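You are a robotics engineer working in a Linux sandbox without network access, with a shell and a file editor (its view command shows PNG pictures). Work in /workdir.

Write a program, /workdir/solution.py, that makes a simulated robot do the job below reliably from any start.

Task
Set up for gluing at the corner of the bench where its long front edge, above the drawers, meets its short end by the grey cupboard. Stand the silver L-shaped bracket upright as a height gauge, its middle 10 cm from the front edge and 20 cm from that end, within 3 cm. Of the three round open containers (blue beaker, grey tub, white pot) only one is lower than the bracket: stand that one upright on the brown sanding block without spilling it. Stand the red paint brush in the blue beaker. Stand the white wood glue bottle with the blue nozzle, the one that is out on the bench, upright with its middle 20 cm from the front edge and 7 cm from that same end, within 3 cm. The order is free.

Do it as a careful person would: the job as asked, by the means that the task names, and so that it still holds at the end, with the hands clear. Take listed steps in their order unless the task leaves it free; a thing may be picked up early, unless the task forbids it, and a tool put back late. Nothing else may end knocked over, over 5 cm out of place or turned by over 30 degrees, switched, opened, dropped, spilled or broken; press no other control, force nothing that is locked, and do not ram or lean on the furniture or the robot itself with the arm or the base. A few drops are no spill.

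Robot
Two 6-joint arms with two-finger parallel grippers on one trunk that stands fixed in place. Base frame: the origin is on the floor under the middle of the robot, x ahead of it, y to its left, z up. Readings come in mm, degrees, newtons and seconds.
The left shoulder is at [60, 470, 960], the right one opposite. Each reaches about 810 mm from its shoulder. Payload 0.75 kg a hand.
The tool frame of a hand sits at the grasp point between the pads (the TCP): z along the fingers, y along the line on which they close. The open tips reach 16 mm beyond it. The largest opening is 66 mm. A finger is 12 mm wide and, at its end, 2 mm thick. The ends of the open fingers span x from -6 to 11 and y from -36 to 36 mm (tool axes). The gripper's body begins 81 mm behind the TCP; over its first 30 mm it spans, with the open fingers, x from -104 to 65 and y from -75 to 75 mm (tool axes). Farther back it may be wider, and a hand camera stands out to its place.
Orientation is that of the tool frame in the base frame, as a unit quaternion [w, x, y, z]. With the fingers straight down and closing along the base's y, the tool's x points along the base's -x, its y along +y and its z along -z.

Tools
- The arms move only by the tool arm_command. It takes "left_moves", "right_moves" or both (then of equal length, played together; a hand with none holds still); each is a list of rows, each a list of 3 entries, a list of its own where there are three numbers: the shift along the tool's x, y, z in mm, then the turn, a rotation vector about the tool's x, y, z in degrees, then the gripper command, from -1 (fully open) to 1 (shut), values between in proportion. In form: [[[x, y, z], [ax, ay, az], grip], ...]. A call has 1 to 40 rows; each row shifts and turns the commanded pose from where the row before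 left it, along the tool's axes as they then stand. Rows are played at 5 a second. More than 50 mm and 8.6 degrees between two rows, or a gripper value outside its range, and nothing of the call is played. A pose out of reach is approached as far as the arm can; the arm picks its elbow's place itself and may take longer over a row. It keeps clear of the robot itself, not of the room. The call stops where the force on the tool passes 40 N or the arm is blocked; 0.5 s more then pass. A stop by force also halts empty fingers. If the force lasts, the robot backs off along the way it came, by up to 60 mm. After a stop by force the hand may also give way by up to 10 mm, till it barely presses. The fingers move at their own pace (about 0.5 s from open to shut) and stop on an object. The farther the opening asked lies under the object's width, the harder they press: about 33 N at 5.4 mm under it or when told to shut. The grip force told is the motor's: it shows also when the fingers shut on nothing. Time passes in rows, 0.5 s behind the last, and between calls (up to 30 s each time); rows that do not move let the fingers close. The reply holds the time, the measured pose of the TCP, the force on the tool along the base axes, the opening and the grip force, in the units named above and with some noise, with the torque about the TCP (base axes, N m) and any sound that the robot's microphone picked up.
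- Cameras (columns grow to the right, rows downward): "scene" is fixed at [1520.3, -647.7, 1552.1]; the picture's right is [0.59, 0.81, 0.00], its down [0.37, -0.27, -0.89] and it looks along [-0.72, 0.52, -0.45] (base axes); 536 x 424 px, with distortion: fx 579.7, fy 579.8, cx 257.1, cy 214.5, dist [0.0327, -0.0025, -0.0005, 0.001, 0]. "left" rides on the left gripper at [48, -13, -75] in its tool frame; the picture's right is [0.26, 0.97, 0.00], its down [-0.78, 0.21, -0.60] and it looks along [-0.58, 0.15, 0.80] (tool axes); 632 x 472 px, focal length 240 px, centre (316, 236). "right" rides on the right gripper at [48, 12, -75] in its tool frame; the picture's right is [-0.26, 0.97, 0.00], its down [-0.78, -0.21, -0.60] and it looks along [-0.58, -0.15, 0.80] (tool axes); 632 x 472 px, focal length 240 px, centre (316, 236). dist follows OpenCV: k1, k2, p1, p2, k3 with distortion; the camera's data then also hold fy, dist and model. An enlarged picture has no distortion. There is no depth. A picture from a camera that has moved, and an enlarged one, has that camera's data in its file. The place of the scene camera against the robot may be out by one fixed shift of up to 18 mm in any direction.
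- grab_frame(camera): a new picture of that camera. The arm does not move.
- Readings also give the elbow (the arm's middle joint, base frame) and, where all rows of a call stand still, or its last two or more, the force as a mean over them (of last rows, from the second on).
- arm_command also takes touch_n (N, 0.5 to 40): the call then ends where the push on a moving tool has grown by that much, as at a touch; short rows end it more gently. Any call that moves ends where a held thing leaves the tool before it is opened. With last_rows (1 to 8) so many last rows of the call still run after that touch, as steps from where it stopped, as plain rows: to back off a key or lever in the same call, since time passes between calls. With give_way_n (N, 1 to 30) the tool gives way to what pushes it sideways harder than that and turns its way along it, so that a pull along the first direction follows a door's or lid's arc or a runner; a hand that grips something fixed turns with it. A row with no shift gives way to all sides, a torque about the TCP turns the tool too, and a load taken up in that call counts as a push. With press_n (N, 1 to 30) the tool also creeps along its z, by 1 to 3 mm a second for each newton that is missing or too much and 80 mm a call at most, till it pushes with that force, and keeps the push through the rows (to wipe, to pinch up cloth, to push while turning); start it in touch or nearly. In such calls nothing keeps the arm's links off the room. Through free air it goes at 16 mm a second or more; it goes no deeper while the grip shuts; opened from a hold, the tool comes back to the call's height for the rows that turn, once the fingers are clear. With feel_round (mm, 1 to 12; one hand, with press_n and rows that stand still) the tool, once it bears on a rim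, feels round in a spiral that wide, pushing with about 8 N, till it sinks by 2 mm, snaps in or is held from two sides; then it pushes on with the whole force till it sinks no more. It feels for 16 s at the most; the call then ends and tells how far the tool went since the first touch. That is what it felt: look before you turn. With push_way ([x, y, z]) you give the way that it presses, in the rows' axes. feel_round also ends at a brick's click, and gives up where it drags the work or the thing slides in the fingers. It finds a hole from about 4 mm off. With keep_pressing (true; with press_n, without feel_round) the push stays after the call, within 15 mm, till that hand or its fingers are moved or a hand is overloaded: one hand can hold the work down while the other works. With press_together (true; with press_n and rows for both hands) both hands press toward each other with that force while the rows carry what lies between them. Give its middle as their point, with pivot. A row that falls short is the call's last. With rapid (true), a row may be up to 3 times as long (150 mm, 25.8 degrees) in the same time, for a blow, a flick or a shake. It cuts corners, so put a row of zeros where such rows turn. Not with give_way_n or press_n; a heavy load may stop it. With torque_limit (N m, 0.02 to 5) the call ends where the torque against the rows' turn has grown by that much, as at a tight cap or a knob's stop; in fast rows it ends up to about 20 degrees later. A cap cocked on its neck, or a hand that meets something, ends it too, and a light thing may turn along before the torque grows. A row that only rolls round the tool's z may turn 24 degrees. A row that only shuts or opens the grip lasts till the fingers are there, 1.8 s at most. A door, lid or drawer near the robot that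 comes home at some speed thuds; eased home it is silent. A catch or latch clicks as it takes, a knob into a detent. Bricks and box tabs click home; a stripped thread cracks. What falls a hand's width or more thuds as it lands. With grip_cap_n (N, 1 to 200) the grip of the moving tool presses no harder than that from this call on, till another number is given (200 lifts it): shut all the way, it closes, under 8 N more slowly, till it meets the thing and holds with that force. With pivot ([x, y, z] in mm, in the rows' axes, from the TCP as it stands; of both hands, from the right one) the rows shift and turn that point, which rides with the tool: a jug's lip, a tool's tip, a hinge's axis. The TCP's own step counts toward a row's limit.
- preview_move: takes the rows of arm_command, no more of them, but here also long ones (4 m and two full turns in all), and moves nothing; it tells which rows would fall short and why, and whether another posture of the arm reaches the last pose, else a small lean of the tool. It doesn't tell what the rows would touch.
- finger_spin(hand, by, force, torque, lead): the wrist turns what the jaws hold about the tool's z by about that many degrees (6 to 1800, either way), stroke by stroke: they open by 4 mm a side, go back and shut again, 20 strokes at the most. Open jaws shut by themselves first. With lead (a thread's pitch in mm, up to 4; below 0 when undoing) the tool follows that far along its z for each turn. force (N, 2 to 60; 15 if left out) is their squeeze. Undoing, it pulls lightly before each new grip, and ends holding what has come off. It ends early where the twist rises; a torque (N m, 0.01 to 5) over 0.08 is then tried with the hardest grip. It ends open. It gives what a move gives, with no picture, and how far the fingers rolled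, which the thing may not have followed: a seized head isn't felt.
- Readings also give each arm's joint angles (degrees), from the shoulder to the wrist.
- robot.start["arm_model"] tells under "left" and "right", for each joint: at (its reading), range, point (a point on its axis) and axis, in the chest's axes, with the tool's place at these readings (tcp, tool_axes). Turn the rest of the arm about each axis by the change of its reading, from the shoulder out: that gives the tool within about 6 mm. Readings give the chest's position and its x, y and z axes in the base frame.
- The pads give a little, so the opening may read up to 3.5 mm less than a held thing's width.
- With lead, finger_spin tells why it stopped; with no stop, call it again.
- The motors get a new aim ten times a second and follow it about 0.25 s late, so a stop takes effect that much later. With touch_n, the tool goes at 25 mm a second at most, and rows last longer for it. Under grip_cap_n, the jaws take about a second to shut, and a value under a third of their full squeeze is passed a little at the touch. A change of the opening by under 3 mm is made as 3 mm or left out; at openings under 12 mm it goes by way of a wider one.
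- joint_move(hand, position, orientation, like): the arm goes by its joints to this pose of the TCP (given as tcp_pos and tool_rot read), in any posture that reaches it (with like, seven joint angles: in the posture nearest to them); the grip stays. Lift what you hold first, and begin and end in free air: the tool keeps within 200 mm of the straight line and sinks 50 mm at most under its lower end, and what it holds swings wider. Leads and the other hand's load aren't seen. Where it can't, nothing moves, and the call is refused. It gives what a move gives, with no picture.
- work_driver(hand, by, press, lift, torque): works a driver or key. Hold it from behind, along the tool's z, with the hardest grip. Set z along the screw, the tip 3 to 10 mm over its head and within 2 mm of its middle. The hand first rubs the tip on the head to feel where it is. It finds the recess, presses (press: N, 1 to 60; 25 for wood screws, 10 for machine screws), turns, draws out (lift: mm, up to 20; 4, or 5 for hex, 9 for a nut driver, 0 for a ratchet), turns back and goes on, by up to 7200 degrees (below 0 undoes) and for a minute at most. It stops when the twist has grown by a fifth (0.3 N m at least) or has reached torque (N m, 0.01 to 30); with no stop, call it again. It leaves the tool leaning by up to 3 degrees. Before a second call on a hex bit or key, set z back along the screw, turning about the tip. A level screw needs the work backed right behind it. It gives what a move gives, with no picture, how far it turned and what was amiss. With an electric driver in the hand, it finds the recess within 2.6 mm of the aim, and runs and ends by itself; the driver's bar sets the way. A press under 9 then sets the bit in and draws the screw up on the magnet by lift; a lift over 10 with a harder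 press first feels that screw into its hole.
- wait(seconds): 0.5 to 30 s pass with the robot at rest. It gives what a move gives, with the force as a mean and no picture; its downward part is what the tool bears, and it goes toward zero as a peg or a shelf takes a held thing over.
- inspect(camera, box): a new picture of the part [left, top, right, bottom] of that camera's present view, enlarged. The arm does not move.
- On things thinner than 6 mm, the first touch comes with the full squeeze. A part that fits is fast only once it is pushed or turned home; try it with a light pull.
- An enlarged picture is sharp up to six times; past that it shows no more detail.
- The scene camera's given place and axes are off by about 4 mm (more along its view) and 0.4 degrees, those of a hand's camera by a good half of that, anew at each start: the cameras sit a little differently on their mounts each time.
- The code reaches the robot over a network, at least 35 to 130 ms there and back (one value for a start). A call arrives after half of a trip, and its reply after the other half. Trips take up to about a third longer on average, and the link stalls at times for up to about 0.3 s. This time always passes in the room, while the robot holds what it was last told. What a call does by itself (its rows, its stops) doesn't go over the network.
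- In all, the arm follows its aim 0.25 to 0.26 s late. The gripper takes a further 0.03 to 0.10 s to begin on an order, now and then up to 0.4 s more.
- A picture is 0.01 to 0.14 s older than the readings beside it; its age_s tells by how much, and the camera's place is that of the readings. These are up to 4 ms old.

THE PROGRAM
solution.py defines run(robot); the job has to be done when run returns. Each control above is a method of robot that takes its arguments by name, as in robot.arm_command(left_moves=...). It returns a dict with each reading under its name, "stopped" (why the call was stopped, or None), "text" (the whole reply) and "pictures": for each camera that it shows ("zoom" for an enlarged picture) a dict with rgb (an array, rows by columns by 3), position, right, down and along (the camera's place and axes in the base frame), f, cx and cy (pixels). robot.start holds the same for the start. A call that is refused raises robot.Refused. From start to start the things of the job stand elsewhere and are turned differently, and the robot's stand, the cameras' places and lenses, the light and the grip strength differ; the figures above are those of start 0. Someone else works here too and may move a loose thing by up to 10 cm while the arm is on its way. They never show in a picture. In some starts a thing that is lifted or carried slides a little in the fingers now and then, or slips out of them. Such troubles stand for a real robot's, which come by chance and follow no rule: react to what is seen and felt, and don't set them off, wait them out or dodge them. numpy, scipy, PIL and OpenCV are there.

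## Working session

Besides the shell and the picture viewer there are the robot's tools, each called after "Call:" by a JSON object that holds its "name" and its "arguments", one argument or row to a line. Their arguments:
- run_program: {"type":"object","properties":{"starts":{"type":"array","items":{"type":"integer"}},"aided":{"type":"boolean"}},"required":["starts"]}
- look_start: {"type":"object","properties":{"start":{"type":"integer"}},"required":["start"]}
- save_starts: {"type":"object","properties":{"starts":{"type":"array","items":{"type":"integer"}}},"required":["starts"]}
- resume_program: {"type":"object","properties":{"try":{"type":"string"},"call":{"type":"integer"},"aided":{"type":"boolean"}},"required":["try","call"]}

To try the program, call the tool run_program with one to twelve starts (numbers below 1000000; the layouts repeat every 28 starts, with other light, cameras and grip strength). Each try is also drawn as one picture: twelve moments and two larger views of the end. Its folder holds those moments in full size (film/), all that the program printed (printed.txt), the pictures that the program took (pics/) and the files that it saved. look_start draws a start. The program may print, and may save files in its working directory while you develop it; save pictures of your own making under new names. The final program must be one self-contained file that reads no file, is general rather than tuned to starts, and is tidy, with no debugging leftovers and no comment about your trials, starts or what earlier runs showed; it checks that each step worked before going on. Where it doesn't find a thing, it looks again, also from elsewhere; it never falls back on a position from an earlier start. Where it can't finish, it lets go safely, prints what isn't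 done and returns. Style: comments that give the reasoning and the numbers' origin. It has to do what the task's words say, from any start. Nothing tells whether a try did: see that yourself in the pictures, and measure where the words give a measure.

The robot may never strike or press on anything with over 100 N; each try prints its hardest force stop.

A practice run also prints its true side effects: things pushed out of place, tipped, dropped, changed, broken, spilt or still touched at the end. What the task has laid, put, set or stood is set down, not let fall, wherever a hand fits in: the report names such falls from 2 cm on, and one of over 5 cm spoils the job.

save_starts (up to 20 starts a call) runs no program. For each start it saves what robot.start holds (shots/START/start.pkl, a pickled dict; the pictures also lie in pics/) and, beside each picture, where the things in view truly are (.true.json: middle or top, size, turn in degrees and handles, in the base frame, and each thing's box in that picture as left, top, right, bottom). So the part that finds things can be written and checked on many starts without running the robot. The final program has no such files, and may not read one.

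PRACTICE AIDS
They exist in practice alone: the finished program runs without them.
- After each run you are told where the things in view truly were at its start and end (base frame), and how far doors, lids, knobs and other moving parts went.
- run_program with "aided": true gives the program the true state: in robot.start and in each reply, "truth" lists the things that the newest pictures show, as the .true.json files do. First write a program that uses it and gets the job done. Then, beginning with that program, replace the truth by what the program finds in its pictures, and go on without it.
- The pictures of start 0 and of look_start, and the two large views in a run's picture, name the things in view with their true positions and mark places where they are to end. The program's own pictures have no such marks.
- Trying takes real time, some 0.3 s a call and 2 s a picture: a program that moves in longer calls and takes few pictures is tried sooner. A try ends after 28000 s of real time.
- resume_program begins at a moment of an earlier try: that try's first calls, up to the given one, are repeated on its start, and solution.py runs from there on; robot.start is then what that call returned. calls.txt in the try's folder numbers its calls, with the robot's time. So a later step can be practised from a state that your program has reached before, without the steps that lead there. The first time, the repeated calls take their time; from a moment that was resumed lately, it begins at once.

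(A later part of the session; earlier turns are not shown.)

```bash
cd /workdir && cat src/c_arm.py src/f_plan.py
```

```text
# ---------------------------------------------------------------- the arms

OPEN = 66.0  # widest opening
TIP = 16.0  # the finger tips lie this far beyond the TCP


def hand_balls(opening):
    """Balls (x, y, z, radius; tool frame) that cover a hand. The first 18 are the fingers.

    The sizes come from the robot's description and from side views of a hand.
    """
    balls = [(x, side * (opening / 2 + y), z, r) for side in (-1, 1)
             for xs, y, z, r in (((-4, 4), 1.5, 13.5, 2.5), ((-6, 6), 5.5, -1, 5), ((-11, 11), 12, -20, 8),
                                 ((-17, 17), 18, -44, 11), ((0,), 19, -62, 17)) for x in xs]
    balls += [(x, y, -90, 17) for x in (-10, 10) for y in (-60, -20, 20, 60)]  # rail
    balls += [(48, y, -79, 15) for y in (-12, 12)]  # camera
    balls += [(-90, y, -115, 27) for y in (-8, 8)] + [(-50, 0, -120, 18)]  # box across from it
    balls += [(-12, 0, -120, 32), (0, 0, -160, 36), (0, 0, -200, 38)]  # motor and wrist
    return np.array(balls, float)


def placed(pose, balls):
    """Balls given in a pose's frame (or in each of many), in the base frame."""
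    centres = carry(pose, balls[:, :3])
    return np.concatenate([centres, np.broadcast_to(balls[:, 3:], centres.shape[:-1] + (1,))], -1)


class Arm:
    """One arm, moved along paths of true joint angles.

    The readings are off by a fixed angle at each joint, and the camera sits a little off its
    mount. `error` holds those twelve numbers; Eyes works them out from pictures.
    """

    def __init__(self, link, side):
        self.link, self.side = link, side
        self.chain = Chain(side, link.state)
        self.error = np.zeros(12)
        self.asked = OPEN  # the opening last ordered
        self.held, self.grip = None, None  # the thing in the hand, and its pose in the tool frame
        self.wood = None  # the bench's colour in this hand's camera
        self.forget_aim()

    def forget_aim(self):
        """The aim is never told: take it to lie in the middle of each joint's friction."""
        self.way = np.zeros(6)
        self.aim = self.reading() + self.lead(self.reading(), self.way)

    def lead(self, q, way):
        """Friction lead for a way between -1 and 1."""
        ahead, back = self.chain.lead(q, np.ones(6)), self.chain.lead(q, -np.ones(6))
        return (ahead + back) / 2 + way * (ahead - back) / 2

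    def reading(self):
        """Joint angles as read; the TCP reading refines their 0.1 degree steps."""
        q = np.delete(self.link.state[self.side + "_joint angles"], 2)
        miss = self.link.state[self.side + "_tcp_pos"] - self.chain.tool(q)[:3, 3]
        return q + np.linalg.lstsq(self.chain.jacobian(q)[:3], miss, rcond=0.15)[0]

    @property
    def q(self):
        return self.reading() + self.error[:6]

    @property
    def pose(self):
        return self.chain.tool(self.q)

    @property
    def opening(self):
        return self.link.state[self.side + "_grip_width"]

    def balls(self, q=None, opening=None):
        """Balls that cover hand and forearm in the base frame: as they stand, or in other postures."""
        frames = self.chain.frames(self.q if q is None else q)
        forearm = np.array([(0, 0, z, 36) for z in range(50, 300, 50)], float)
        return np.concatenate([placed(frames[-1], hand_balls(self.opening if opening is None else opening)),
                               placed(frames[2], forearm)], -2)

    def play(self, rows, **options):
        for first in range(0, len(rows), 40):
            self.link.state = self.link.robot.arm_command(
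                **{self.side + "_moves": rows[first:first + 40]}, **options)
            if self.link.state["stopped"]:
                self.forget_aim()
                raise Trouble(f"{self.side} arm stopped: {self.link.state['stopped']}")

    def row(self, twist=np.zeros(6)):
        return [twist[:3].tolist(), twist[3:].tolist(), float(1 - 2 * self.asked / OPEN)]

    def set_jaws(self, opening, **options):
        self.asked = opening
        self.play([self.row(), self.row()], **options)

    def drive(self, points, eagerness=1.0):
        """One row for each set of joint angles, with the aim leading by each joint's friction."""
        q = self.q
        origin = self.aim - q - self.lead(q, self.way)
        turning = q.copy()  # where each joint was farthest along its present way
        rows = []
        for point in points:
            turns = (abs(point - turning) > 0.07) & ((point - turning) * self.way <= 0)
            self.way = np.where(turns, np.sign(point - turning) * eagerness, self.way)
            turning = np.where((point - turning) * self.way > 0, point, turning)
            aim = origin + point + self.lead(point, self.way)
            size = twist_between(self.chain.tool(self.aim), self.chain.tool(aim))
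            parts = int(max(np.linalg.norm(size[:3]) / 47, np.linalg.norm(size[3:]) / 8)) + 1  # row limits
            poses = self.chain.tool(np.linspace(self.aim, aim, parts + 1))
            rows += [self.row(twist_between(a, b)) for a, b in zip(poses, poses[1:])]
            self.aim = aim
        self.play(rows)

    def follow(self, path, pace=30.0):
        """Run a path of joint angles, easing in and out, at up to `pace` mm a row."""
        path = np.vstack([self.q, path])
        # The length is that of the part of the hand which goes farthest, so turns count too.
        marks = carry(self.chain.tool(path), [(0, 0, 0), (0, 0, -200), (-170, 0, -90), (0, 170, -90)])
        along = np.r_[0, np.cumsum(np.linalg.norm(np.diff(marks, axis=0), axis=2).max(1) + 1e-6)]
        count = max(2, int(np.ceil(along[-1] / pace * np.pi / 2)))
        at = along[-1] * (1 - np.cos(np.pi * np.arange(1, count + 1) / count)) / 2
        self.drive(np.array([np.interp(at, along, column) for column in path.T]).T)

    def settle(self, pose, within=1.5, tries=4):
        """Nudge the joints till the tool is at the pose. Returns how far off it still is."""
        q = self.chain.joints(pose)
        for attempt in range(tries + 1):
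            miss = twist_between(self.pose, pose)
            off = np.linalg.norm(miss[:3])
            if attempt == tries or off <= within and np.linalg.norm(miss[3:]) < 1.5:
                return off
            self.drive([q], eagerness=0.7)  # rather short than past: a second turn would hunt

    def line(self, start, goal):
        """Joint angles along the straight way between two poses."""
        twist = twist_between(start, goal)
        count = int(max(np.linalg.norm(twist[:3]) / 8, np.linalg.norm(twist[3:]) / 4)) + 1
        return self.chain.joints(np.array([start @ screw(twist * k / count) for k in range(1, count + 1)]))

    def slide(self, goal, pace=12.0):
        """Go straight to a pose nearby."""
        path = self.line(self.pose, goal)
        if not np.isfinite(path).all() or abs(np.diff(np.vstack([self.q, path]), axis=0)).max() > 45:
            raise Trouble(f"the {self.side} arm cannot go straight there")
        self.follow(path, pace)


class Link:
    """The robot and its newest readings."""

    def __init__(self, robot):
        self.robot, self.state = robot, robot.start


# ---------------------------------------------------------------- planning

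BACK = 70.0  # a hand comes and leaves straight along its fingers over this length
LIFT = 20.0  # things travel this low where they can, so that one which slips hardly falls


def apart(a, b):
    """For each ball of a (... x n x 4), its distance from the nearest ball of b (m x 4)."""
    square = (a[..., :3] ** 2).sum(-1)[..., None] + (b[:, :3] ** 2).sum(-1) - 2 * a[..., :3] @ b[:, :3].T
    return (np.sqrt(np.maximum(square, 0)) - b[:, 3]).min(-1) - a[..., 3]


class Planner:
    """Rates postures by reach and by room, and finds ways between them."""

    def __init__(self, arms, things):
        self.arms, self.things = arms, things

    def room(self, arm, q, opening, load=None, spare=None, alone=False):
        """How far an arm keeps from everything else, in each of the postures q (n x 6).

        load is a thing with its pose in the tool frame. The thing `spare` may come between
        the fingers. With `alone` the other arm is taken to be out of the way.
        """
        balls = arm.balls(q, opening)
        body = np.arange(18, balls.shape[1])
        if load:
            balls = np.concatenate([balls, placed(arm.chain.tool(q) @ load[1], load[0].balls())], 1)
        is_body = np.isin(np.arange(balls.shape[1]), body)
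        room = balls[..., 2] - balls[..., 3] - BENCH + 12 * ~is_body  # fingers and load may touch the bench
        for thing in self.things.values():
            if thing.pose is not None and thing is not arm.held and not (load and thing is load[0]):
                gap = thing.gap(balls[..., :3]) - balls[..., 3]
                room = np.minimum(room, np.where(is_body | (thing is not spare), gap, 99))
        if not alone:
            room = np.minimum(room, apart(balls, self.arms[arm is self.arms[0]].balls()))
        return room.min(1)

    def cost(self, arm, poses, opening, least=3.0, **options):
        """What speaks against each tool pose: strained joints, and less than 20 mm of room."""
        q = arm.chain.joints(poses).reshape(-1, 6)
        cost = Chain.strain(q)
        able = np.flatnonzero(cost < NEVER)
        for part in np.array_split(able, len(able) // 1000 + 1) if len(able) else ():
            room = self.room(arm, q[part], opening, **options)
            cost[part] += (np.maximum(20 - room, 0) / 10) ** 2 + NEVER * (room < least)
        return cost.reshape(poses.shape[:-2])

    def cost_in(self, arm, poses, opening, **options):
        """The same for the straight way in to each pose, or out of it."""
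        return np.max([self.cost(arm, poses @ shift(z=-back), opening, **options) for back in (0, 30, BACK)], axis=0)

    def route(self, arm, start, goal, spread, joints=lambda points: points, extra=None):
        """A smooth path of joint angles between two points of any space that `joints` maps to them.

        It is a Bezier curve whose three inner control points are found by random steps.
        `extra` adds a cost for each pose of the held thing.
        """
        load = (arm.held, arm.grip) if arm.held else None
        random = np.random.default_rng(int(arm.link.state["clock"]))

        def curves(bends, count):
            t = np.linspace(0, 1, count)[:, None]
            weights = np.hstack([4 * t * (1 - t) ** 3, 6 * t**2 * (1 - t) ** 2, 4 * t**3 * (1 - t)])
            q = joints(start + t * (goal - start) + weights @ bends)
            known = np.nan_to_num(q)
            return q, known, self.room(arm, known.reshape(-1, 6), arm.opening, load).reshape(q.shape[:-1])

        best = np.zeros((3, len(start)))
        for _ in range(3):
            for scale in (1, 1, 0.6, 0.4, 0.25, 0.15):
                steps = random.normal(size=(60, 3, len(start))) + random.normal(size=(60, 1, len(start)))
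                bends = best + scale * spread * steps * random.random((60, 1, 1))
                bends[0] = best
                q, known, room = curves(bends, 26)
                tools = arm.chain.tool(known)
                cost = (np.minimum(Chain.strain(q), 10) + (np.maximum(30 - room, 0) / 12) ** 2 + 30 * (room < 6)
                        + (extra(tools @ arm.grip) if extra else 0)).mean(1)
                cost += (np.diff(known, axis=1) ** 2).sum((1, 2)) ** 0.5 / 20
                best = bends[cost.argmin()]
                if cost.argmin() == 0 and room[0].min() > 30 and np.isfinite(q[0]).all() and not extra:
                    break
            q, _, room = curves(best, 100)
            # Near its ends a path cannot have more room than the ends themselves.
            t = np.linspace(0, 1, 100)
            need = np.minimum(8, np.minimum(room[0] + 15 * t, room[-1] + 15 * (1 - t)) - 2)
            if np.isfinite(q).all() and abs(np.diff(q, axis=0)).max() < 12 and (room >= need).all():
                return q
        raise Trouble(f"no free way for the {arm.side} arm")
```

```bash
cd /workdir && cat src/g_scene.py src/h_job.py
```

```text
# ---------------------------------------------------------------- keeping track

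# Tool poses (x, y, z, heading, tilt, roll) for looking round. They were chosen to show the
# corner from all sides and to bend every joint differently, which the calibration needs.
# All keep the hand 35 mm above the tallest thing. Each arm waits and watches at its last.
SURVEY = {
    "left": [(630, 310, 1120, -70, 50, 90), (530, 330, 1085, -90, 10, 40), (370, 10, 1090, 10, 50, 190),
             (410, 100, 1115, 30, 60, -170), (350, 170, 1090, -90, 20, -130), (540, 220, 1110, -70, 70, -120),
             (500, 400, 1190, -70, 60, -160)],
    "right": [(460, -50, 1110, -20, 60, -200), (580, -170, 1110, 80, 50, 40), (410, -100, 1090, 70, 10, 80),
              (570, -450, 1290, 40, 60, 160), (550, -330, 1140, 80, 60, -140)],
}
TILES = [158, 150, 474, 386], [20, 0, 336, 236], [296, 0, 612, 236]  # the picture's parts beside the fingers


class Moved(Trouble):
    """A thing was not where it had been seen, and has been found nearby."""


class Scene:
    """Where the bench and the things are."""

    def __init__(self, link, arms, things):
        self.arms, self.things = arms, things
        self.eyes = Eyes(link, arms)
        self.bench = None

    def unhidden(self, thing, pose, sights):
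        """For each sight, which of the thing's points no other thing and no arm hides."""
        groups = [thing.edges[:, :3], *thing.patches.values()]
        points = carry(pose, np.vstack(groups))
        result = []
        for sight in sights:
            rays = sight.eye - points
            lengths = np.linalg.norm(rays, axis=1, keepdims=True)
            probes = points + np.minimum(np.arange(4, 260, 5.0)[:, None, None] / lengths, 1) * rays
            gaps = [apart(np.pad(probes, ((0, 0), (0, 0), (0, 1))), sight.view.other_arm) - 8] + [
                other.gap(probes) for other in self.things.values() if other is not thing and other.pose is not None]
            result.append(np.split(np.min(gaps, axis=(0, 1)) > 0, np.cumsum([len(g) for g in groups])[:-1]))
        return result

    def refit(self, thing, pose, sights, spread, frame=None):
        """The best pose near a guess, its merit there, and in how many views' worth it was seen."""
        open_to = self.unhidden(thing, pose, sights)
        pose = polish(thing, pose, sights, np.array(spread, float), open_to, frame)
        total, count = rate(thing, pose[None], sights, True, open_to)
        log('   fit', thing.name, (total / (count + 1e-9)).ravel().round(2), count.ravel().round(2))
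        return pose, merit(total, count + 1e-9 - 0.3)[0], count.min()

    def seek(self, thing, sights, near=None):
        """Search the bench, or 130 mm round a place, for a thing. Sets its pose, or None."""
        places = carry(self.bench, spots(np.arange(0, 680, 5), np.arange(0, 540, 5), [0]))
        if near is not None:
            places = places[np.linalg.norm(places[:, :2] - near[:2], axis=1) < 130]
        block = self.things["block"]
        if thing.name == "pot" and block.pose is not None:
            places[block.gap(places + (0, 0, 15)) < -8, 2] += 30
        thing.pose = None
        pose, quality, seen = self.refit(thing, search(thing, places, sights), sights, (2, 2, 0, 0, 0, 2 * bool(thing.period)))
        if quality > SURE and seen > 0.5:
            thing.pose = pose

    def find_all(self, views):
        """Find whatever is not in a hand, in views from all round."""
        sights = [Sight(view) for view in views]
        if self.bench is None:
            self.bench = find_corner(sights, self.eyes.wood)
        loose = [thing for thing in self.things.values() if all(arm.held is not thing for arm in self.arms)]
        for thing in loose:
            if thing.pose is not None:
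                pose, quality, seen = self.refit(thing, thing.pose, sights, self.freedom(thing))
                thing.pose = pose if quality > SURE and seen > 0.5 else None
        for thing in loose:
            if thing.pose is None:
                self.seek(thing, sights)

    @staticmethod
    def freedom(thing):
        """How a thing at rest may differ from what is believed: on the level, unless it leans."""
        if 0.2 < abs(thing.pose[2, 0]) and thing.name == "brush":
            return 4, 4, 4, 20, 8, 8
        return 3, 3, 0, 0, 0, 2 * bool(thing.period)

    def look(self, focus):
        """Look with both hands, closely at one thing, and check every thing that is in sight."""
        for arm in self.arms:
            if arm.held:
                arm.held.pose = arm.pose @ arm.grip
        sights = [Sight(self.eyes.shoot(arm, at=carry(focus.pose, focus.balls()[:, :3]).mean(0))) for arm in self.arms]
        for arm in self.arms:
            if arm.held:
                self.check_hold(arm, sights)
        moved = []
        for thing in self.things.values():
            if thing.pose is None or any(arm.held is thing for arm in self.arms):
                continue
            before = thing.pose
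            pose, quality, seen = self.refit(thing, before, sights, self.freedom(thing))
            if seen < 0.5:
                continue
            if quality < SURE:
                self.seek(thing, sights, before[:3, 3])
                if thing.pose is None:
                    thing.pose = before
                    if thing is focus: raise Trouble(f"the {thing.name} is no longer seen in its place")
                    log('   DOUBT', thing.name)
            elif thing is focus:
                thing.pose = pose
            if thing is focus: log('   focus moved by', twist_between(before, thing.pose).round(1))
            if np.linalg.norm(thing.pose[:3, 3] - before[:3, 3]) > 10:
                moved.append(thing.name)
        if moved:
            raise Moved(f"the {' and the '.join(moved)} has moved")

    def check_hold(self, arm, sights):
        """Measure how a thing sits in the fingers; it may have turned or slid."""
        thing, pivot = arm.held, arm.held.pose.copy()
        pivot[:3, 3] = arm.pose[:3, 3]
        pose, quality, seen = self.refit(thing, thing.pose, sights, (3, 3, 3, 7, 7, 7 * bool(thing.period)), pivot)
        log('   in hand', twist_between(thing.pose, pose).round(1), 'gap', thing.gap(pivot[:3, 3], pose))
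        if seen < 0.3:
            return
        if quality < SURE or thing.gap(arm.pose[:3, 3] + 8 * arm.pose[:3, 2], pose) > 10:
            raise Trouble(f"the {thing.name} is not in the hand as it should be")
        thing.pose, arm.grip = pose, np.linalg.solve(arm.pose, pose)


# ---------------------------------------------------------------- the job

def grips_on(thing):
    """Ways to grip a thing: tool poses in its frame, the opening to come with, and a cost each.

    The far places are in reach only with the fingers tilted forward, and the camera goes
    underneath, because the box across from it stands out twice as far.
    """
    if thing.name == "bracket":  # by the upright plate: on its faces, or else on its edges
        heading, tilt = grid([90, -90, 0, 180], [35, 45, 55, 65])
        on_edges = heading % 180 == 0
        return (shift(-28.7, 0, 42) @ pointing(heading, tilt) @ shift(z=-9),
                np.where(on_edges, 62, 30), EDGE * on_edges + ((tilt - 50) / 30) ** 2)
    if thing.name == "pot":  # from outside and low down, where it tapers to less than the opening
        heading, tilt = grid(np.arange(0, 360, 10), [40, 47, 54])
        return shift(z=13) @ pointing(heading, tilt) @ shift(z=-9), np.full(len(tilt), OPEN), ((tilt - 50) / 20) ** 2
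    if thing.name == "bottle":  # by the cap, which suits every heading and lets it hang upright
        heading, tilt = grid(np.arange(0, 360, 10), [50, 60, 70, 80])
        return shift(z=143) @ pointing(heading, tilt) @ shift(z=-7), np.full(len(tilt), 54), ((tilt - 70) / 30) ** 2
    # The lying brush, across its handle. The lowest corner of the tips just meets the bench.
    at, turn, sideways, pitch = grid([-62, -44, -24, 30], [0, 180], np.arange(-45, 46, 5), np.arange(-60, 61, 10))
    width = np.interp(at, [-62, -44, -24, 30], [24.5, 21, 16, 41])
    tools = shift(at) @ spin(2, turn) @ spin(0, sideways) @ spin(1, 180 + pitch)
    tips = tools[:, 2, :3]
    low = 6 * abs(tips[:, 0]) + (width / 2 + 1) * abs(tips[:, 1])
    return shift(z=low) @ tools @ shift(z=-TIP), width + 18, (sideways / 18) ** 2 + (pitch / 70) ** 2 + ((at + 10) / 60) ** 2


def grips_in_air():
    """Ways to take the brush's handle from the other hand, across its width or its thickness."""
    at, round_, angle, roll = grid([-70, -55, -24], [0, 90, 180, 270], [50, 65, 80, 95], [0, 180])
    tools = shift(at, 0, 6.5) @ spin(0, round_) @ spin(1, 90 + angle) @ spin(2, roll) @ shift(z=-6)
    return tools, np.where(round_ % 180, 36, 46), ((at + 62) / 40) ** 2


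class Job:
    def __init__(self, robot):
        self.link = Link(robot)
        self.arms = self.left, self.right = Arm(self.link, "left"), Arm(self.link, "right")
        self.things = {thing.name: thing for thing in make_things()}
        self.scene = Scene(self.link, self.arms, self.things)
        self.plan = Planner(self.arms, self.things)

    # ---- moving and looking

    def travel(self, arm, pose, extra=None):
        goal = arm.chain.joints(pose)
        path = self.plan.route(arm, arm.q, goal, np.array([12, 15, 20, 20, 20, 25.0]), extra=extra)
        arm.follow(path, 22 if arm.held else 40)

    def rest(self, arm):
        x, y, z, *turn = SURVEY[arm.side][-1]
        pose = shift(x, y, z) @ pointing(*turn)
        if abs(arm.q - arm.chain.joints(pose)).max() > 5:
            self.travel(arm, pose)

    def survey(self):
        """Look from all round, and find everything afresh."""
        first = self.scene.bench is None
        if first:  # nothing is known yet: stay above the tallest thing, the 176 mm bottle
            self.things["unknown"] = Thing("unknown", 0, [(0, 0, 90, 2000, 2000, 90, 0)], [np.zeros((0, 6))], {})
            self.things["unknown"].pose = flat(0, 0)
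            self.rest(self.right)
        views = []
        for arm in self.arms:
            for x, y, z, *turn in [] if arm.held else SURVEY[arm.side]:
                self.travel(arm, shift(x, y, z) @ pointing(*turn))
                views.append(self.scene.eyes.shoot(arm, TILES))
        if first:
            del self.things["unknown"]
            self.scene.eyes.calibrate(views)
        self.scene.find_all(views)

    # ---- taking and leaving

    def best_grip(self, arm, thing, grips, later=None):
        """The cheapest grip that is in reach and has room; `later` rates a grip for what follows."""
        tools, openings, costs = grips
        costs = costs.astype(float)
        for opening in np.unique(openings):
            these = openings == opening
            costs[these] += self.plan.cost_in(arm, thing.pose @ tools[these], opening, spare=thing)
        order = [k for k in np.argsort(costs) if costs[k] < NEVER]
        best = NEVER, None, None
        for k in order[:40]:
            if costs[k] < best[0]:
                cost = costs[k] + (later(tools[k], openings[k]) if later else 0)
                best = min(best, (cost, tools[k], openings[k]), key=lambda choice: choice[0])
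        return best

    def take(self, arm, thing, grips, later=None):
        """Go in and grip, looking again on the way in case the thing has been moved."""
        cost, grip, opening = self.best_grip(arm, thing, grips, later)
        if grip is None:
            raise Trouble(f"no way to grip the {thing.name}")
        log('grip', thing.name, arm.side, round(cost, 2), opening, arm.chain.joints(thing.pose @ grip).round(), grip[:3, 1:].round(2).tolist(), 'at %.0f side %.0f pitch %.0f' % (grip[0, 3] + 16 * grip[0, 2], np.degrees(np.arcsin(abs(grip[2, 1]))), np.degrees(np.arcsin(grip[0, 2]))))
        arm.set_jaws(opening)
        self.travel(arm, thing.pose @ grip @ shift(z=-BACK))
        for back, within in ((BACK, 4), (28, 1.0), (0, 1.5)):
            goal = thing.pose @ grip @ shift(z=-back)
            if back < BACK:
                arm.slide(goal, 10 if back else 6)
            log('  settle', back, arm.settle(goal, within, 1 if back == 0 else 4))
            tool = thing.pose @ grip
            self.scene.look(thing)
            if thing.period != 360:  # gripped on its axis: its turn does not matter
                grip = np.linalg.solve(thing.pose, shift(*(thing.pose @ grip - tool)[:3, 3]) @ tool)
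        arm.set_jaws(0, grip_cap_n=GRIP[thing.name])
        log('  closed', arm.opening, self.link.state[arm.side + '_finger_force'], twist_between(thing.pose @ grip, arm.pose).round(1))
        arm.held, arm.grip, arm.opened = thing, np.linalg.solve(arm.pose, thing.pose), opening

    def lift(self, arm):
        goal = shift(z=LIFT) @ arm.pose
        arm.slide(goal, 6)
        arm.settle(goal, 5, 2)
        self.scene.look(arm.held)
        if carry(arm.held.pose, arm.held.balls()[:, :3])[:, 2].max() < BENCH + 5:
            raise Trouble(f"the {arm.held.name} did not come along")

    def let_go(self, arm):
        """Open, and leave along the fingers."""
        arm.held = None
        arm.set_jaws(arm.opened)
        arm.slide(arm.pose @ shift(z=-BACK), 10)

    def rate_places(self, arm, thing, places, grip, opening):
        """The cost of standing a thing at each of the places, with the tool at `grip` in its frame."""
        poses, costs = places
        load = thing, np.linalg.inv(grip)
        return (costs + self.plan.cost(arm, shift(z=LIFT) @ poses @ grip, opening, load=load)
                + self.plan.cost_in(arm, poses @ grip, opening, spare=thing))

    def carry_to(self, arm, pose):
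        """Bring the held thing, upright and as low as may be, to LIFT above a pose."""
        now, grip = arm.held.pose, np.linalg.inv(arm.grip)
        start = np.r_[now[:3, 3], bearing(now[:3, 0])]
        goal = np.r_[pose[:3, 3] + (0, 0, LIFT), start[3] + wrap(bearing(pose[:3, 0]) - start[3])]
        arm.follow(self.plan.route(
            arm, start, goal, np.array([60, 60, 40, 20.0]),
            lambda p: arm.chain.joints(flat(p[..., 0], p[..., 1], p[..., 3], p[..., 2]) @ grip), self.risk), 18)

    def risk(self, poses):
        """The cost of a held thing being high, scraping, or out over the bench's edge."""
        v, u, height = np.moveaxis(carry(np.linalg.inv(self.scene.bench), poses[..., :3, 3]), -1, 0)
        return (np.maximum(height - LIFT, 0) / 40 + (np.maximum(LIFT - height, 0) / 4) ** 2
                + (np.maximum(45 - np.minimum(u, v), 0) / 15) ** 2)

    def move(self, thing, places):
        """Take an upright thing to the best of the places that `places()` lists."""
        arm = self.left
        self.rest(self.right)
        if arm.held is not thing:
            self.take(arm, thing, grips_on(thing), lambda *how: self.rate_places(arm, thing, places(), *how).min())
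            self.lift(arm)
        options = places()
        costs = self.rate_places(arm, thing, options, np.linalg.inv(arm.grip), arm.opened)
        if costs.min() >= NEVER:
            raise Trouble(f"no room to stand the {thing.name}")
        log('place', thing.name, costs.min().round(2))
        self.carry_to(arm, options[0][costs.argmin()])
        self.scene.look(self.things["block"] if thing.name == "pot" else thing)
        goal = places()[0][costs.argmin()] @ np.linalg.inv(arm.grip)
        arm.settle(shift(z=12) @ goal, 2)
        arm.slide(shift(z=-4) @ goal, 4)  # the soft joints make this a light touch
        log('  down', twist_between(flat(*goal[:2, 3], 0, goal[2, 3]), flat(*arm.pose[:2, 3], 0, arm.pose[2, 3]))[:3].round(1), self.link.state[arm.side + '_force'])
        now = arm.pose @ arm.grip
        thing.pose = flat(*now[:2, 3], bearing(now[:3, 0]), options[0][0, 2, 3])
        self.let_go(arm)
        self.scene.look(thing)

    def on_bench(self, from_front, from_end):
        """Poses round a place on the bench; a third of the 30 mm allowed may be spent on room."""
        du, dv, yaw = grid([0, -8, 8], [0, -8, 8], np.arange(0, 360, 15))
        return self.scene.bench @ shift(from_end + dv, from_front + du) @ spin(2, yaw), (du**2 + dv**2) / 100

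    def on_block(self):
        yaw = np.arange(0, 360, 10)
        return flat(*self.things["block"].pose[:2, 3], yaw, BENCH + 30), np.zeros(len(yaw))

    # ---- the brush

    def in_beaker(self):
        """Poses of the brush in the beaker, bristles down: upright, leaning on the rim, and a cost.

        It should lean away from the bottle's way, toward the front and the far end.
        """
        turn, side = grid(np.arange(0, 360, 15), [-1, 1])
        foot = flat(*self.things["beaker"].pose[:2, 3], turn, BENCH + 4)
        upright, leaning = (foot @ spin(1, 90 + lean) @ shift(-88, 0, -6.5) for lean in (0 * side, LEAN * side))
        way = (leaning - upright)[:, :3, 0] @ self.scene.bench[:3, :3] / np.sin(np.radians(LEAN))
        return upright, leaning, 1 + way @ (0.8, -0.6, 0)

    def rate_dips(self, arm, grip, opening):
        upright, leaning, costs = self.in_beaker()
        brush = self.things["brush"]
        return (costs + self.plan.cost(arm, shift(z=100) @ upright @ grip, opening, load=(brush, np.linalg.inv(grip)), alone=True)
                + self.plan.cost(arm, upright @ grip, opening, spare=brush, alone=True)
                + self.plan.cost_in(arm, leaning @ grip, opening, spare=brush, alone=True))

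    def hand_over(self, giver, taker):
        """Meet low over the bench, with the brush turned so that the other hand's grip suits the beaker."""
        brush = giver.held
        tools, openings, costs = grips_in_air()
        own = placed(np.linalg.inv(giver.grip), hand_balls(giver.opened))
        for k, (tool, opening) in enumerate(zip(tools, openings)):
            gap = apart(placed(tool @ shift(z=[0, -20, -45]), hand_balls(opening)), own).min()
            costs[k] += (max(20 - gap, 0) / 10) ** 2 + (self.rate_dips(taker, tool, opening).min() if gap > 5 else NEVER)
        good = np.argsort(costs)[:16]
        v, u, z, *turn = grid([130, 210, 290], [70, 140], [90, 130, 170], range(0, 360, 30), [0, 30, 60, 90], range(0, 360, 30))
        shows = self.scene.bench @ shift(v, u, z) @ pointing(*turn)
        total = self.plan.cost_in(giver, shows, giver.opened, load=(brush, giver.grip), least=15, alone=True) + z / 100
        shows, total = shows[total < 5], total[total < 5]
        total = total + np.min([costs[k] + self.plan.cost_in(
            taker, shows @ giver.grip @ tools[k], openings[k], spare=brush, least=10, alone=True) for k in good], axis=0)
        if not (total < NEVER).any():
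            raise Trouble("no place to hand the brush over")
        log('handover', total.min().round(2), np.linalg.solve(self.scene.bench, shows[total.argmin()])[:3, 3], giver.chain.joints(shows[total.argmin()]).round())
        self.travel(giver, shows[total.argmin()], self.risk)
        giver.settle(shows[total.argmin()], 4, 2)
        self.scene.look(brush)
        self.take(taker, brush, (tools, openings, costs))
        self.let_go(giver)
        self.scene.look(brush)

    def stand_brush(self):
        brush = self.things["brush"]
        if not any(arm.held for arm in self.arms):
            arm = min(self.arms, key=lambda arm: self.best_grip(arm, brush, grips_on(brush))[0])
            self.rest(self.arms[arm is self.left])
            self.take(arm, brush, grips_on(brush))
            self.lift(arm)
        arm, other = self.arms if self.left.held else self.arms[::-1]
        if self.rate_dips(arm, np.linalg.inv(arm.grip), arm.opened).min() > 6:
            self.hand_over(arm, other)
            arm, other = other, arm
        self.rest(other)
        costs = self.rate_dips(arm, np.linalg.inv(arm.grip), arm.opened)
        if costs.min() >= NEVER:
            raise Trouble("no room to bring the brush into the beaker")
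        log('dip', arm.side, costs.min().round(2))

        def tool(stage, above=0.0):
            return shift(z=above) @ self.in_beaker()[stage][costs.argmin()] @ np.linalg.inv(arm.grip)

        self.travel(arm, tool(0, 100), self.risk)
        arm.settle(tool(0, 100), 3)
        self.scene.look(self.things["beaker"])
        arm.settle(tool(0, 88), 2)
        arm.slide(tool(0, 6), 9)
        arm.slide(tool(1, 4), 6)
        arm.slide(tool(1, -3), 4)
        log('  down', twist_between(tool(1), arm.pose).round(1), self.link.state[arm.side + '_force'])
        brush.pose = arm.pose @ arm.grip
        self.let_go(arm)
        self.scene.look(brush)

    def steps(self):
        things = self.things
        return {"bracket": lambda: self.move(things["bracket"], lambda: self.on_bench(100, 200)),
                "pot": lambda: self.move(things["pot"], self.on_block),
                "brush": self.stand_brush,
                "bottle": lambda: self.move(things["bottle"], lambda: self.on_bench(200, 70))}


EDGE, LEAN, SURE = 2.0, 14.0, 0.2
GRIP = {"bracket": 200, "pot": 20, "bottle": 200, "brush": 200}
```

```bash
cd /workdir && cat src/d_eyes.py src/e_find.py
```

```text
# ---------------------------------------------------------------- pictures and calibration

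class Sheet:
    """A square-on map of a level plane: `size` mm round a middle, `pitch` mm a pixel."""

    def __init__(self, middle, size, pitch):
        self.pitch = pitch
        self.corner = np.asarray(middle[:2], float) - np.divide(size, 2)
        self.shape = tuple(np.broadcast_to(np.divide(size, pitch), 2).astype(int)[::-1])

    def place(self, column, row):
        return self.corner + self.pitch * np.stack([column, row], -1)

    def pixel(self, xy):
        return (np.asarray(xy)[..., :2] - self.corner) / self.pitch

    def distance(self, xy):
        """Each pixel's distance from a place."""
        rows, columns = np.ogrid[:self.shape[0], :self.shape[1]]
        column, row = self.pixel(xy)
        return self.pitch * np.hypot(columns - column, rows - row)


WORK = (560.0, 0.0), (760, 920)  # middle and size of the area that the arms reach over the bench


def blur(image, sigma):
    return cv2.GaussianBlur(image, (0, 0), sigma)


class View:
    """What one hand's camera shows from one place: the whole picture and enlarged parts."""

    def __init__(self, arm, pictures):
        self.arm, self.q, picture = arm, arm.reading(), pictures[0]
        self.told = shift(*picture["position"])
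        u, _, v = np.linalg.svd(np.array([picture[k] for k in ("right", "down", "along")]).T)
        self.told[:3, :3] = u @ v
        self.own = np.zeros(6)  # what the arm's errors leave unexplained in this one view
        self.locate()
        self.paste(pictures)

    def locate(self):
        """Work out the camera's true pose; returns its derivative by the arm's twelve errors."""
        chain, error = self.arm.chain, self.arm.error
        self.tool = chain.tool(self.q + error[:6])
        self.pose = self.tool @ np.linalg.solve(chain.tool(self.q), self.told) @ screw(error[6:])
        slope = chain.jacobian(self.q + error[:6])
        slope[:3] += np.radians(np.cross(slope[3:].T, self.pose[:3, 3] - self.tool[:3, 3]).T)
        slope = np.hstack([slope, np.kron(np.eye(2), self.pose[:3, :3])])
        self.pose[:3, :3] = screw(self.own)[:3, :3] @ self.pose[:3, :3]
        self.pose[:3, 3] += self.own[:3]
        return slope

    def paste(self, pictures):
        """One image of twice the size from all pictures; a fourth layer is 0 on the hand's own fingers."""
        lenses = [np.array([[p["f"], 0, p["cx"] - 0.5], [0, p["f"], p["cy"] - 0.5], [0, 0, 1]]) for p in pictures]
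        self.lens = np.array([[2, 0, 0.5], [0, 2, 0.5], [0, 0, 1]]) @ lenses[0]
        size = 2 * pictures[0]["rgb"].shape[1], 2 * pictures[0]["rgb"].shape[0]
        image = cv2.resize(pictures[0]["rgb"], size)
        for lens, picture in zip(lenses[1:], pictures[1:]):
            cv2.warpAffine(picture["rgb"], (self.lens @ np.linalg.inv(lens))[:2], size, image,
                           borderMode=cv2.BORDER_TRANSPARENT)
        seen = np.full(size[::-1], 255, np.uint8)
        for side in (-1, 1):
            # A finger's outline from side views, with about 2 mm to spare.
            corners = [(x * wide, side * (self.arm.opening / 2 + y), z) for x in (-1, 1) for wide, ys, z in (
                (8, (-2, 4), 18), (21, (1, 22), -22), (30, (3, 32), -45), (25, (4, 32), -62)) for y in ys]
            pixels = self.project(carry(self.tool, corners))
            cv2.fillConvexPoly(seen, cv2.convexHull(pixels.astype(np.int32)), 0)
        self.image = np.dstack([image, seen])

    def project(self, points):
        """Pixels of base-frame points; those behind the camera land far outside."""
        points = (points - self.pose[:3, 3]) @ (self.lens @ self.pose[:3, :3].T).T
        return np.where(points[..., 2:] > 2, points[..., :2] / np.maximum(points[..., 2:], 2), -9999)

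    def flatten(self, sheet):
        """The view laid onto the bench top: log colour, and where it is seen."""
        to_camera = np.linalg.inv(self.pose)[:3] @ np.array(
            [[sheet.pitch, 0, sheet.corner[0]], [0, sheet.pitch, sheet.corner[1]], [0, 0, BENCH], [0, 0, 1]])
        laid = cv2.warpPerspective(self.image, self.lens @ to_camera, sheet.shape[::-1],
                                   flags=cv2.INTER_LINEAR | cv2.WARP_INVERSE_MAP)
        rows, columns = np.ogrid[:sheet.shape[0], :sheet.shape[1]]
        seen = (laid[..., 3] == 255) & (to_camera[2, 0] * columns + to_camera[2, 1] * rows + to_camera[2, 2] > 0)
        seen &= sheet.distance(self.pose[:2, 3]) < 2.0 * (self.pose[2, 3] - BENCH)  # flatter is all smear
        return np.log(laid[..., :3].astype(np.float32) + 8), seen

    def read_grain(self):
        """Note the wood's colour in this light, and its grain as a pattern of even contrast."""
        colour, seen = self.flatten(GRAIN)
        soft = blur(colour, 2)
        red, yellow, light = soft[..., 0] - soft[..., 1], soft[..., 1] - soft[..., 2], soft.mean(2)
        # Anything beige first, wide enough for every colour cast; then what is near its median.
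        beige = seen & (red > 0.08) & (red < 0.45) & (yellow > 0.1) & (yellow < 0.55) & (light > 3.7)
        self.wood = np.median(soft[beige], axis=0) if beige.sum() > 500 else np.log([180.0, 150.0, 110.0])
        wood = seen & (light > 3.7) & (abs(red - self.wood[0] + self.wood[1]) < 0.09) & (
            abs(yellow - self.wood[1] + self.wood[2]) < 0.12)
        wood = cv2.erode(wood.astype(np.uint8), np.ones((7, 7))).astype(np.float32)

        def mean(image, sigma):
            return blur(image * wood, sigma) / (blur(wood, sigma) + 1e-3)

        grain = (mean(colour.mean(2), 1) - mean(colour.mean(2), 4)) * wood
        self.grain = np.clip(grain / (np.sqrt(mean(grain**2, 8)) + 2e-3), -2, 2)
        self.on_wood, self.grain_pose = wood > 0, self.pose.copy()

    def meet_bench(self, rays):
        """Where rays (camera frame) meet the bench, and the derivative by the camera's pose."""
        rays = rays @ self.pose[:3, :3].T
        rays = rays * (BENCH - self.pose[2, 3]) / rays[:, 2:]
        moves = np.concatenate([np.tile(np.eye(3), (len(rays), 1, 1)),
                                np.radians(np.cross(np.eye(3), rays[:, None])).transpose(0, 2, 1)], 2)
        return self.pose[:2, 3] + rays[:, :2], moves[:, :2] - (rays[:, :2] / rays[:, 2:])[..., None] * moves[:, 2:]


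GRAIN = Sheet(*WORK, 0.8)  # the grain's streaks are 1 to 2 mm wide


def tie(a, b, reach, step=36):
    """Spots of wood grain that two views share, as rays of each; sought within `reach` mm."""
    half, reach = 24, int(reach / GRAIN.pitch)
    shared = cv2.blur((a.on_wood & b.on_wood).astype(np.float32), (2 * half, 2 * half))
    edge, found = half + reach, []
    for row in range(edge, GRAIN.shape[0] - edge, step):
        for column in range(edge, GRAIN.shape[1] - edge, step):
            if shared[row, column] < 0.7:
                continue
            fit = cv2.matchTemplate(b.grain[row - edge:row + edge, column - edge:column + edge],
                                    a.grain[row - half:row + half, column - half:column + half],
                                    cv2.TM_CCOEFF_NORMED)
            _, peak, _, (i, j) = cv2.minMaxLoc(fit)
            if peak < 0.4 or not (0 < i < 2 * reach and 0 < j < 2 * reach):
                continue
            n = fit[j - 1:j + 2, i - 1:i + 2]  # a paraboloid through these gives the fraction of a pixel
            skew = (n[2, 2] + n[0, 0] - n[0, 2] - n[2, 0]) / 4
            curve = np.array([[n[1, 2] + n[1, 0] - 2 * peak, skew], [skew, n[2, 1] + n[0, 1] - 2 * peak]])
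            if np.linalg.det(curve) > 1e-9:
                di, dj = np.linalg.solve(curve, [(n[1, 0] - n[1, 2]) / 2, (n[0, 1] - n[2, 1]) / 2])
                if max(abs(di), abs(dj)) < 1.5:
                    found.append((column, row, column + i - reach + di, row + j - reach + dj))
    found = np.reshape(found, (-1, 4))
    rays = [carry(np.linalg.inv(view.grain_pose), np.c_[GRAIN.place(*pixels.T), np.full(len(found), BENCH)])
            for view, pixels in ((a, found[:, :2]), (b, found[:, 2:]))]
    return a, b, rays[0], rays[1]


class Eyes:
    """Takes views, and keeps the arms' errors fitted so that all views agree on the bench top."""

    # Expected size of each joint's error, of the mount's, and of one view's own (mm, degrees).
    ARM_SPREAD = [1.5, 0.8, 1.0, 3.0, 2.5, 3.0, 1.5, 1.5, 2.5, 0.25, 0.25, 0.25]
    OWN_SPREAD = [0.5, 0.5, 0.5, 0.1, 0.1, 0.1]

    def __init__(self, link, arms):
        self.link, self.arms = link, arms
        self.survey, self.views, self.ties = [], [], []

    def shoot(self, arm, boxes=(), at=None):
        """A view from a hand, with some boxes enlarged, or the part round a base-frame point."""
        robot = self.link.robot
        pictures = [robot.grab_frame(camera=arm.side)["pictures"][arm.side]]
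        view = View(arm, pictures)
        if at is not None:
            size = np.array(pictures[0]["rgb"].shape[1::-1]) // 2
            middle = view.project(at) / 2
            corner = np.clip(middle - size / 2, 0, size).astype(int)
            boxes = [[*corner.tolist(), *(corner + size).tolist()]] if (abs(middle - size) < size).all() else []
        if boxes:
            view.paste(pictures + [robot.inspect(camera=arm.side, box=box)["pictures"]["zoom"] for box in boxes])
        view.other_arm = self.arms[arm is self.arms[0]].balls()
        return view

    def partners(self, view, others, count):
        """The views that share most wood with it. From 60 mm apart the floor no longer matches."""
        shared = [(view.on_wood[::8, ::8] & other.on_wood[::8, ::8]).sum()
                  * (np.linalg.norm(view.pose[:3, 3] - other.pose[:3, 3]) > 60) for other in others]
        return [others[k] for k in np.argsort(shared)[::-1][:count] if shared[k]]

    def adjust(self, tolerances):
        """Gauss-Newton steps on all errors; ties off by more than each tolerance count little."""
        count, own = len(self.views), 12 * len(self.arms)
        spread = np.r_[self.ARM_SPREAD * len(self.arms), self.OWN_SPREAD * count]
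        index = {view: 6 * k + np.arange(6) for k, view in enumerate(self.views)}
        for tolerance in tolerances:
            chain = np.hstack([np.zeros((6 * count, own)), np.eye(6 * count)])
            for view in self.views:
                first = 12 * self.arms.index(view.arm)
                chain[index[view], first:first + 12] = view.locate()
            curve, slope, agreed = np.zeros((6 * count, 6 * count)), np.zeros(6 * count), []
            for a, b, rays_a, rays_b in self.ties:
                (at_a, by_a), (at_b, by_b) = a.meet_bench(rays_a), b.meet_bench(rays_b)
                miss, by = at_a - at_b, np.concatenate([by_a, -by_b], 2)
                # Misses count in parts of the cameras' height, or lowering both would seem a gain.
                by[:, :, [2, 8]] -= miss[..., None] / (a.pose[2, 3] + b.pose[2, 3] - 2 * BENCH)
                square = (miss**2).sum(1)
                weight = (tolerance / (tolerance**2 + square)) ** 2
                both = np.r_[index[a], index[b]]
                curve[np.ix_(both, both)] += np.einsum("n,nij,nik->jk", weight, by, by)
                slope[both] += np.einsum("n,nij,ni->j", weight, by, miss)
                agreed.append(at_a[square < 1])
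            now = np.concatenate([arm.error for arm in self.arms] + [view.own for view in self.views])
            now -= np.linalg.solve(chain.T @ curve @ chain + np.diag(spread**-2), chain.T @ slope + now / spread**2)
            for k, arm in enumerate(self.arms):
                arm.error = now[12 * k:12 * k + 12]
            for view in self.views:
                view.own = now[own + index[view]]
        for view in self.views:
            view.locate()
        return np.vstack(agreed)

    def calibrate(self, views):
        """Fit from scratch: a wide search first (6 degrees at 400 mm is 42 mm), then a close one."""
        self.survey, self.views = list(views), list(views)
        for reach, step, tolerances in ((48, 44, (20, 20, 10, 10, 5, 5, 3, 2, 1)), (7, 32, (3, 2, 1, 1, 0.7))):
            for view in views:
                view.read_grain()
            pairs = {frozenset((view, other)) for view in views for arm in self.arms
                     for other in self.partners(view, [v for v in views if v.arm is arm], 2)}
            self.ties = [tie(*sorted(pair, key=views.index), reach, step) for pair in pairs]
            self.wood = self.adjust(tolerances)
        for arm in self.arms:
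            arm.wood = np.median([view.wood for view in views if view.arm is arm], axis=0)


# ---------------------------------------------------------------- finding things

# Ranges of log(red / green), log(green / blue) and log brightness, each less that of the
# bench's wood in the same camera, which takes out the colour cast and the light.
COLOURS = {
    "pale blue": ((-0.6, -0.22), (-0.6, -0.2), (-1.2, 0.5)),
    "deep blue": ((-1.5, -0.36), (-1.5, -0.55), (-1.5, 0.3)),
    "cork": ((0.06, 0.4), (0.11, 0.6), (-1.0, 0.4)),
    "red": ((0.35, 2.0), (-0.35, 0.12), (-1.5, 0.4)),
    "black": ((-0.3, 0.3), (-0.4, 0.25), (-4.0, -0.85)),
    "cream": ((-0.18, -0.06), (-0.14, 0.05), (0.05, 0.9)),
    "white": ((-0.25, -0.07), (-0.34, -0.1), (-0.7, 1.0)),
    "steel": ((-0.27, -0.04), (-0.33, -0.05), (-0.8, 1.0)),
    "wood": ((-0.07, 0.08), (-0.09, 0.1), (-0.6, 0.5)),
}


class Sight:
    """A view made ready for asking how well a thing in some pose would explain it."""

    def __init__(self, view):
        self.view, self.eye, self.maps = view, view.pose[:3, 3], {}
        self.seen = (view.image[..., 3:] > 0).astype(np.float32)
        self.logs = np.log(view.image[..., :3] + np.float32(8)) - np.float32(view.arm.wood)
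        tones = blur(self.logs, 1.2) @ np.float32([[1, 0, 1 / 3], [-1, 1, 1 / 3], [0, -1, 1 / 3]])
        self.tones = np.dstack([tones, self.seen])

    def edges(self, distance, sharp):
        """A map of edges as cosine and sine of twice their angle, about 1 mm wide at that distance."""
        scale = int(np.clip(round(np.log2(0.6 * self.view.lens[0, 0] / distance / 1.2)), 0, 2))
        if scale not in self.maps:
            sigma = 1.2 * 2**scale
            gx, gy = (cv2.Sobel(blur(self.logs, sigma), -1, *order, scale=sigma / 8) for order in ((1, 0), (0, 1)))
            xx, yy, xy = ((a * b).mean(2) for a, b in ((gx, gx), (gy, gy), (gx, gy)))
            # A step of 12 % in brightness counts half, so the wood's grain counts little.
            fine = np.dstack([xx - yy, 2 * xy]) / (xx + yy + 0.04**2)[..., None] * self.seen
            self.maps[scale] = 2 * blur(fine, 3.3 * sigma), fine
        return self.maps[scale][int(sharp)]

    def read(self, image, pixels):
        return cv2.remap(image, pixels.astype(np.float32), None, cv2.INTER_LINEAR)

    def colour(self, points, name):
        """For each point, how well it has that colour (0 to 1) and whether it is in view."""
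        tones = self.read(self.tones, self.view.project(points))
        low, high = np.float32(COLOURS[name]).T
        inside = np.minimum(tones[..., :3] - low, high - tones[..., :3]) / np.float32([0.06, 0.06, 0.25])
        seen = tones[..., 3] > 0.99
        return np.clip(0.5 + inside.min(-1), 0, 1) * seen, seen

    def edge(self, points, ways, sharp):
        """For each point, how clearly an edge runs that way (-1 to 1) and whether it is in view."""
        pixels = self.view.project(points)
        x, y = np.moveaxis(self.view.project(points + ways) - pixels, -1, 0)
        edges = self.edges(np.linalg.norm(points[0].mean(0) - self.eye), sharp)
        cosine, sine = np.moveaxis(self.read(edges, pixels), -1, 0)
        seen = self.read(self.tones, pixels)[..., 3] > 0.99
        return (cosine * (y * y - x * x) - sine * 2 * x * y) / (x * x + y * y + 1e-6) * seen, seen


def rate(thing, poses, sights, sharp, open_to=None):
    """How well each pose fits the edges and the colours (two rows), and in how many views' worth.

    open_to tells for each sight which of the thing's points nothing hides.
    """
    groups = [thing.edges[:, :3], *thing.patches.values()]
    points = [carry(poses, group) for group in groups]
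    ways = thing.edges[:, 3:] @ np.swapaxes(poses[:, :3, :3], 1, 2)
    total, count = np.zeros((2, 2, len(poses)))
    for k, sight in enumerate(sights):
        found = [sight.edge(points[0], ways, sharp)] + [
            sight.colour(group, name) for group, name in zip(points[1:], thing.patches)]
        for j, (value, seen) in enumerate(found):
            weight = (open_to[k][j] if open_to else np.ones(len(groups[j]))) / len(groups[j])
            weight = weight / len(thing.patches) if j else weight
            total[min(j, 1)] += value @ weight
            count[min(j, 1)] += seen @ weight
    return total, count


def merit(total, count):
    """One number from a rating: edges and colours must both fit.

    The added part of a view keeps a lucky glimpse from outdoing a full sight.
    """
    edges, colours = total / (count + 0.3)
    return (edges + 0.15) * (colours + 0.05)


def polish(thing, pose, sights, spread, open_to=None, frame=None):
    """The best pose near a guess, by random steps that shrink.

    spread gives the first steps' size along and about the axes of `frame` (else the thing's own).
    """
    frame = pose if frame is None else frame
    inside = np.linalg.solve(frame, pose)
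    random, best = np.random.default_rng(0), np.zeros(6)
    count = 45 * np.count_nonzero(spread)
    for scale in (1, 0.75, 0.55, 0.4, 0.3, 0.2, 0.14, 0.1, 0.07):
        twists = best + scale * random.normal(size=(count, 6)) * spread
        twists[0] = best
        merits = merit(*rate(thing, frame @ screw(twists) @ inside, sights, scale * max(spread[:3]) < 1.5, open_to))
        merits -= 0.002 * ((twists / (spread + 1e-9)) ** 2).sum(1)  # what the views leave open stays as it was
        best = twists[np.argsort(merits)[-2 if scale > 0.35 else -8:]].mean(0)
    return frame @ screw(best) @ inside


def search(thing, places, sights, stance=np.eye(4)):
    """A thing's best pose at any of the places (n x 3), resting in the given stance.

    Likely places have its colour at the stance's upright axis, but not all round, as a white
    board would. Those are tried in every turn.
    """
    name, points = next(iter(thing.patches.items()))
    points = carry(stance, points)
    core = points[np.argsort(np.hypot(points[:, 0], points[:, 1]))[:8]] if thing.period else points[::3]
    shares = []
    for probes in (core, ring(70, core[:, 2].mean(), 55)[:, :3]):
        found = np.mean([sight.colour(places[:, None] + probes, name) for sight in sights], axis=(0, 3))
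        shares.append(found[0] / (found[1] + 0.1))
    likely = places[np.argsort(shares[0] - 0.6 * shares[1])[-600:]]
    period = thing.period if stance[2, 2] == 1 else 360
    spread = np.array([3, 3, 0, 0, 0, 6.0 * bool(period)])
    frames = np.array([flat(*likely[:, :2].T, yaw, likely[:, 2]) for yaw in range(0, period or 1, 12)])
    merits = np.array([merit(*rate(thing, turned @ stance, sights, False)) for turned in frames])
    best = []
    for _ in range(4):  # the rough rating may rank a near miss first
        frame = frames[np.unravel_index(merits.argmax(), merits.shape)]
        best.append(polish(thing, frame @ stance, sights, spread, frame=frame))
        merits[abs(frames - frame)[..., :2, :].max(-2) @ [30, 30, 0, 1] < 25] = -9
    return max(best, key=lambda pose: merit(*rate(thing, pose[None], sights, True))[0])


def find_corner(sights, wood):
    """The bench's corner as a pose: x runs along the front edge, y along the end.

    The robot faces the corner, with the drawers to its right. Each edge is the clearest
    straight line at the bench's height just outside the spots known to be its wood.
    """
    lines = []
    for side in (-1, 1):
        edge = Thing("edge", 360, [], [outline([(-200, 0, 0), (250, 0, 0)], 8)],
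                     {"wood": [spots(np.arange(-200, 250, 30), [-8 * side, -25 * side], [0])]})
        rough = []
        for heading in side * np.arange(15, 75, 1.0):
            frame = flat(550, 0, heading)
            last = np.percentile(side * (wood - frame[:2, 3]) @ frame[:2, 1], 99.5)
            poses = frame @ shift(0, side * (last + np.arange(-6, 60, 2.5)))
            rough += zip(merit(*rate(edge, poses, sights, False)), poses)
        lines.append(polish(edge, max(rough, key=lambda pair: pair[0])[1], sights, np.array([0, 3, 0, 0, 0, 0.8])))
    front, end = lines
    skew = wrap(bearing(end[:3, 0]) - bearing(front[:3, 0]) - 90)
    if abs(skew) > 2.5:
        raise Trouble("the bench's corner was not found")
    along = np.linalg.solve(np.c_[front[:2, 0], -end[:2, 0]], end[:2, 3] - front[:2, 3])[0]
    return front @ shift(along) @ spin(2, skew / 2)
```

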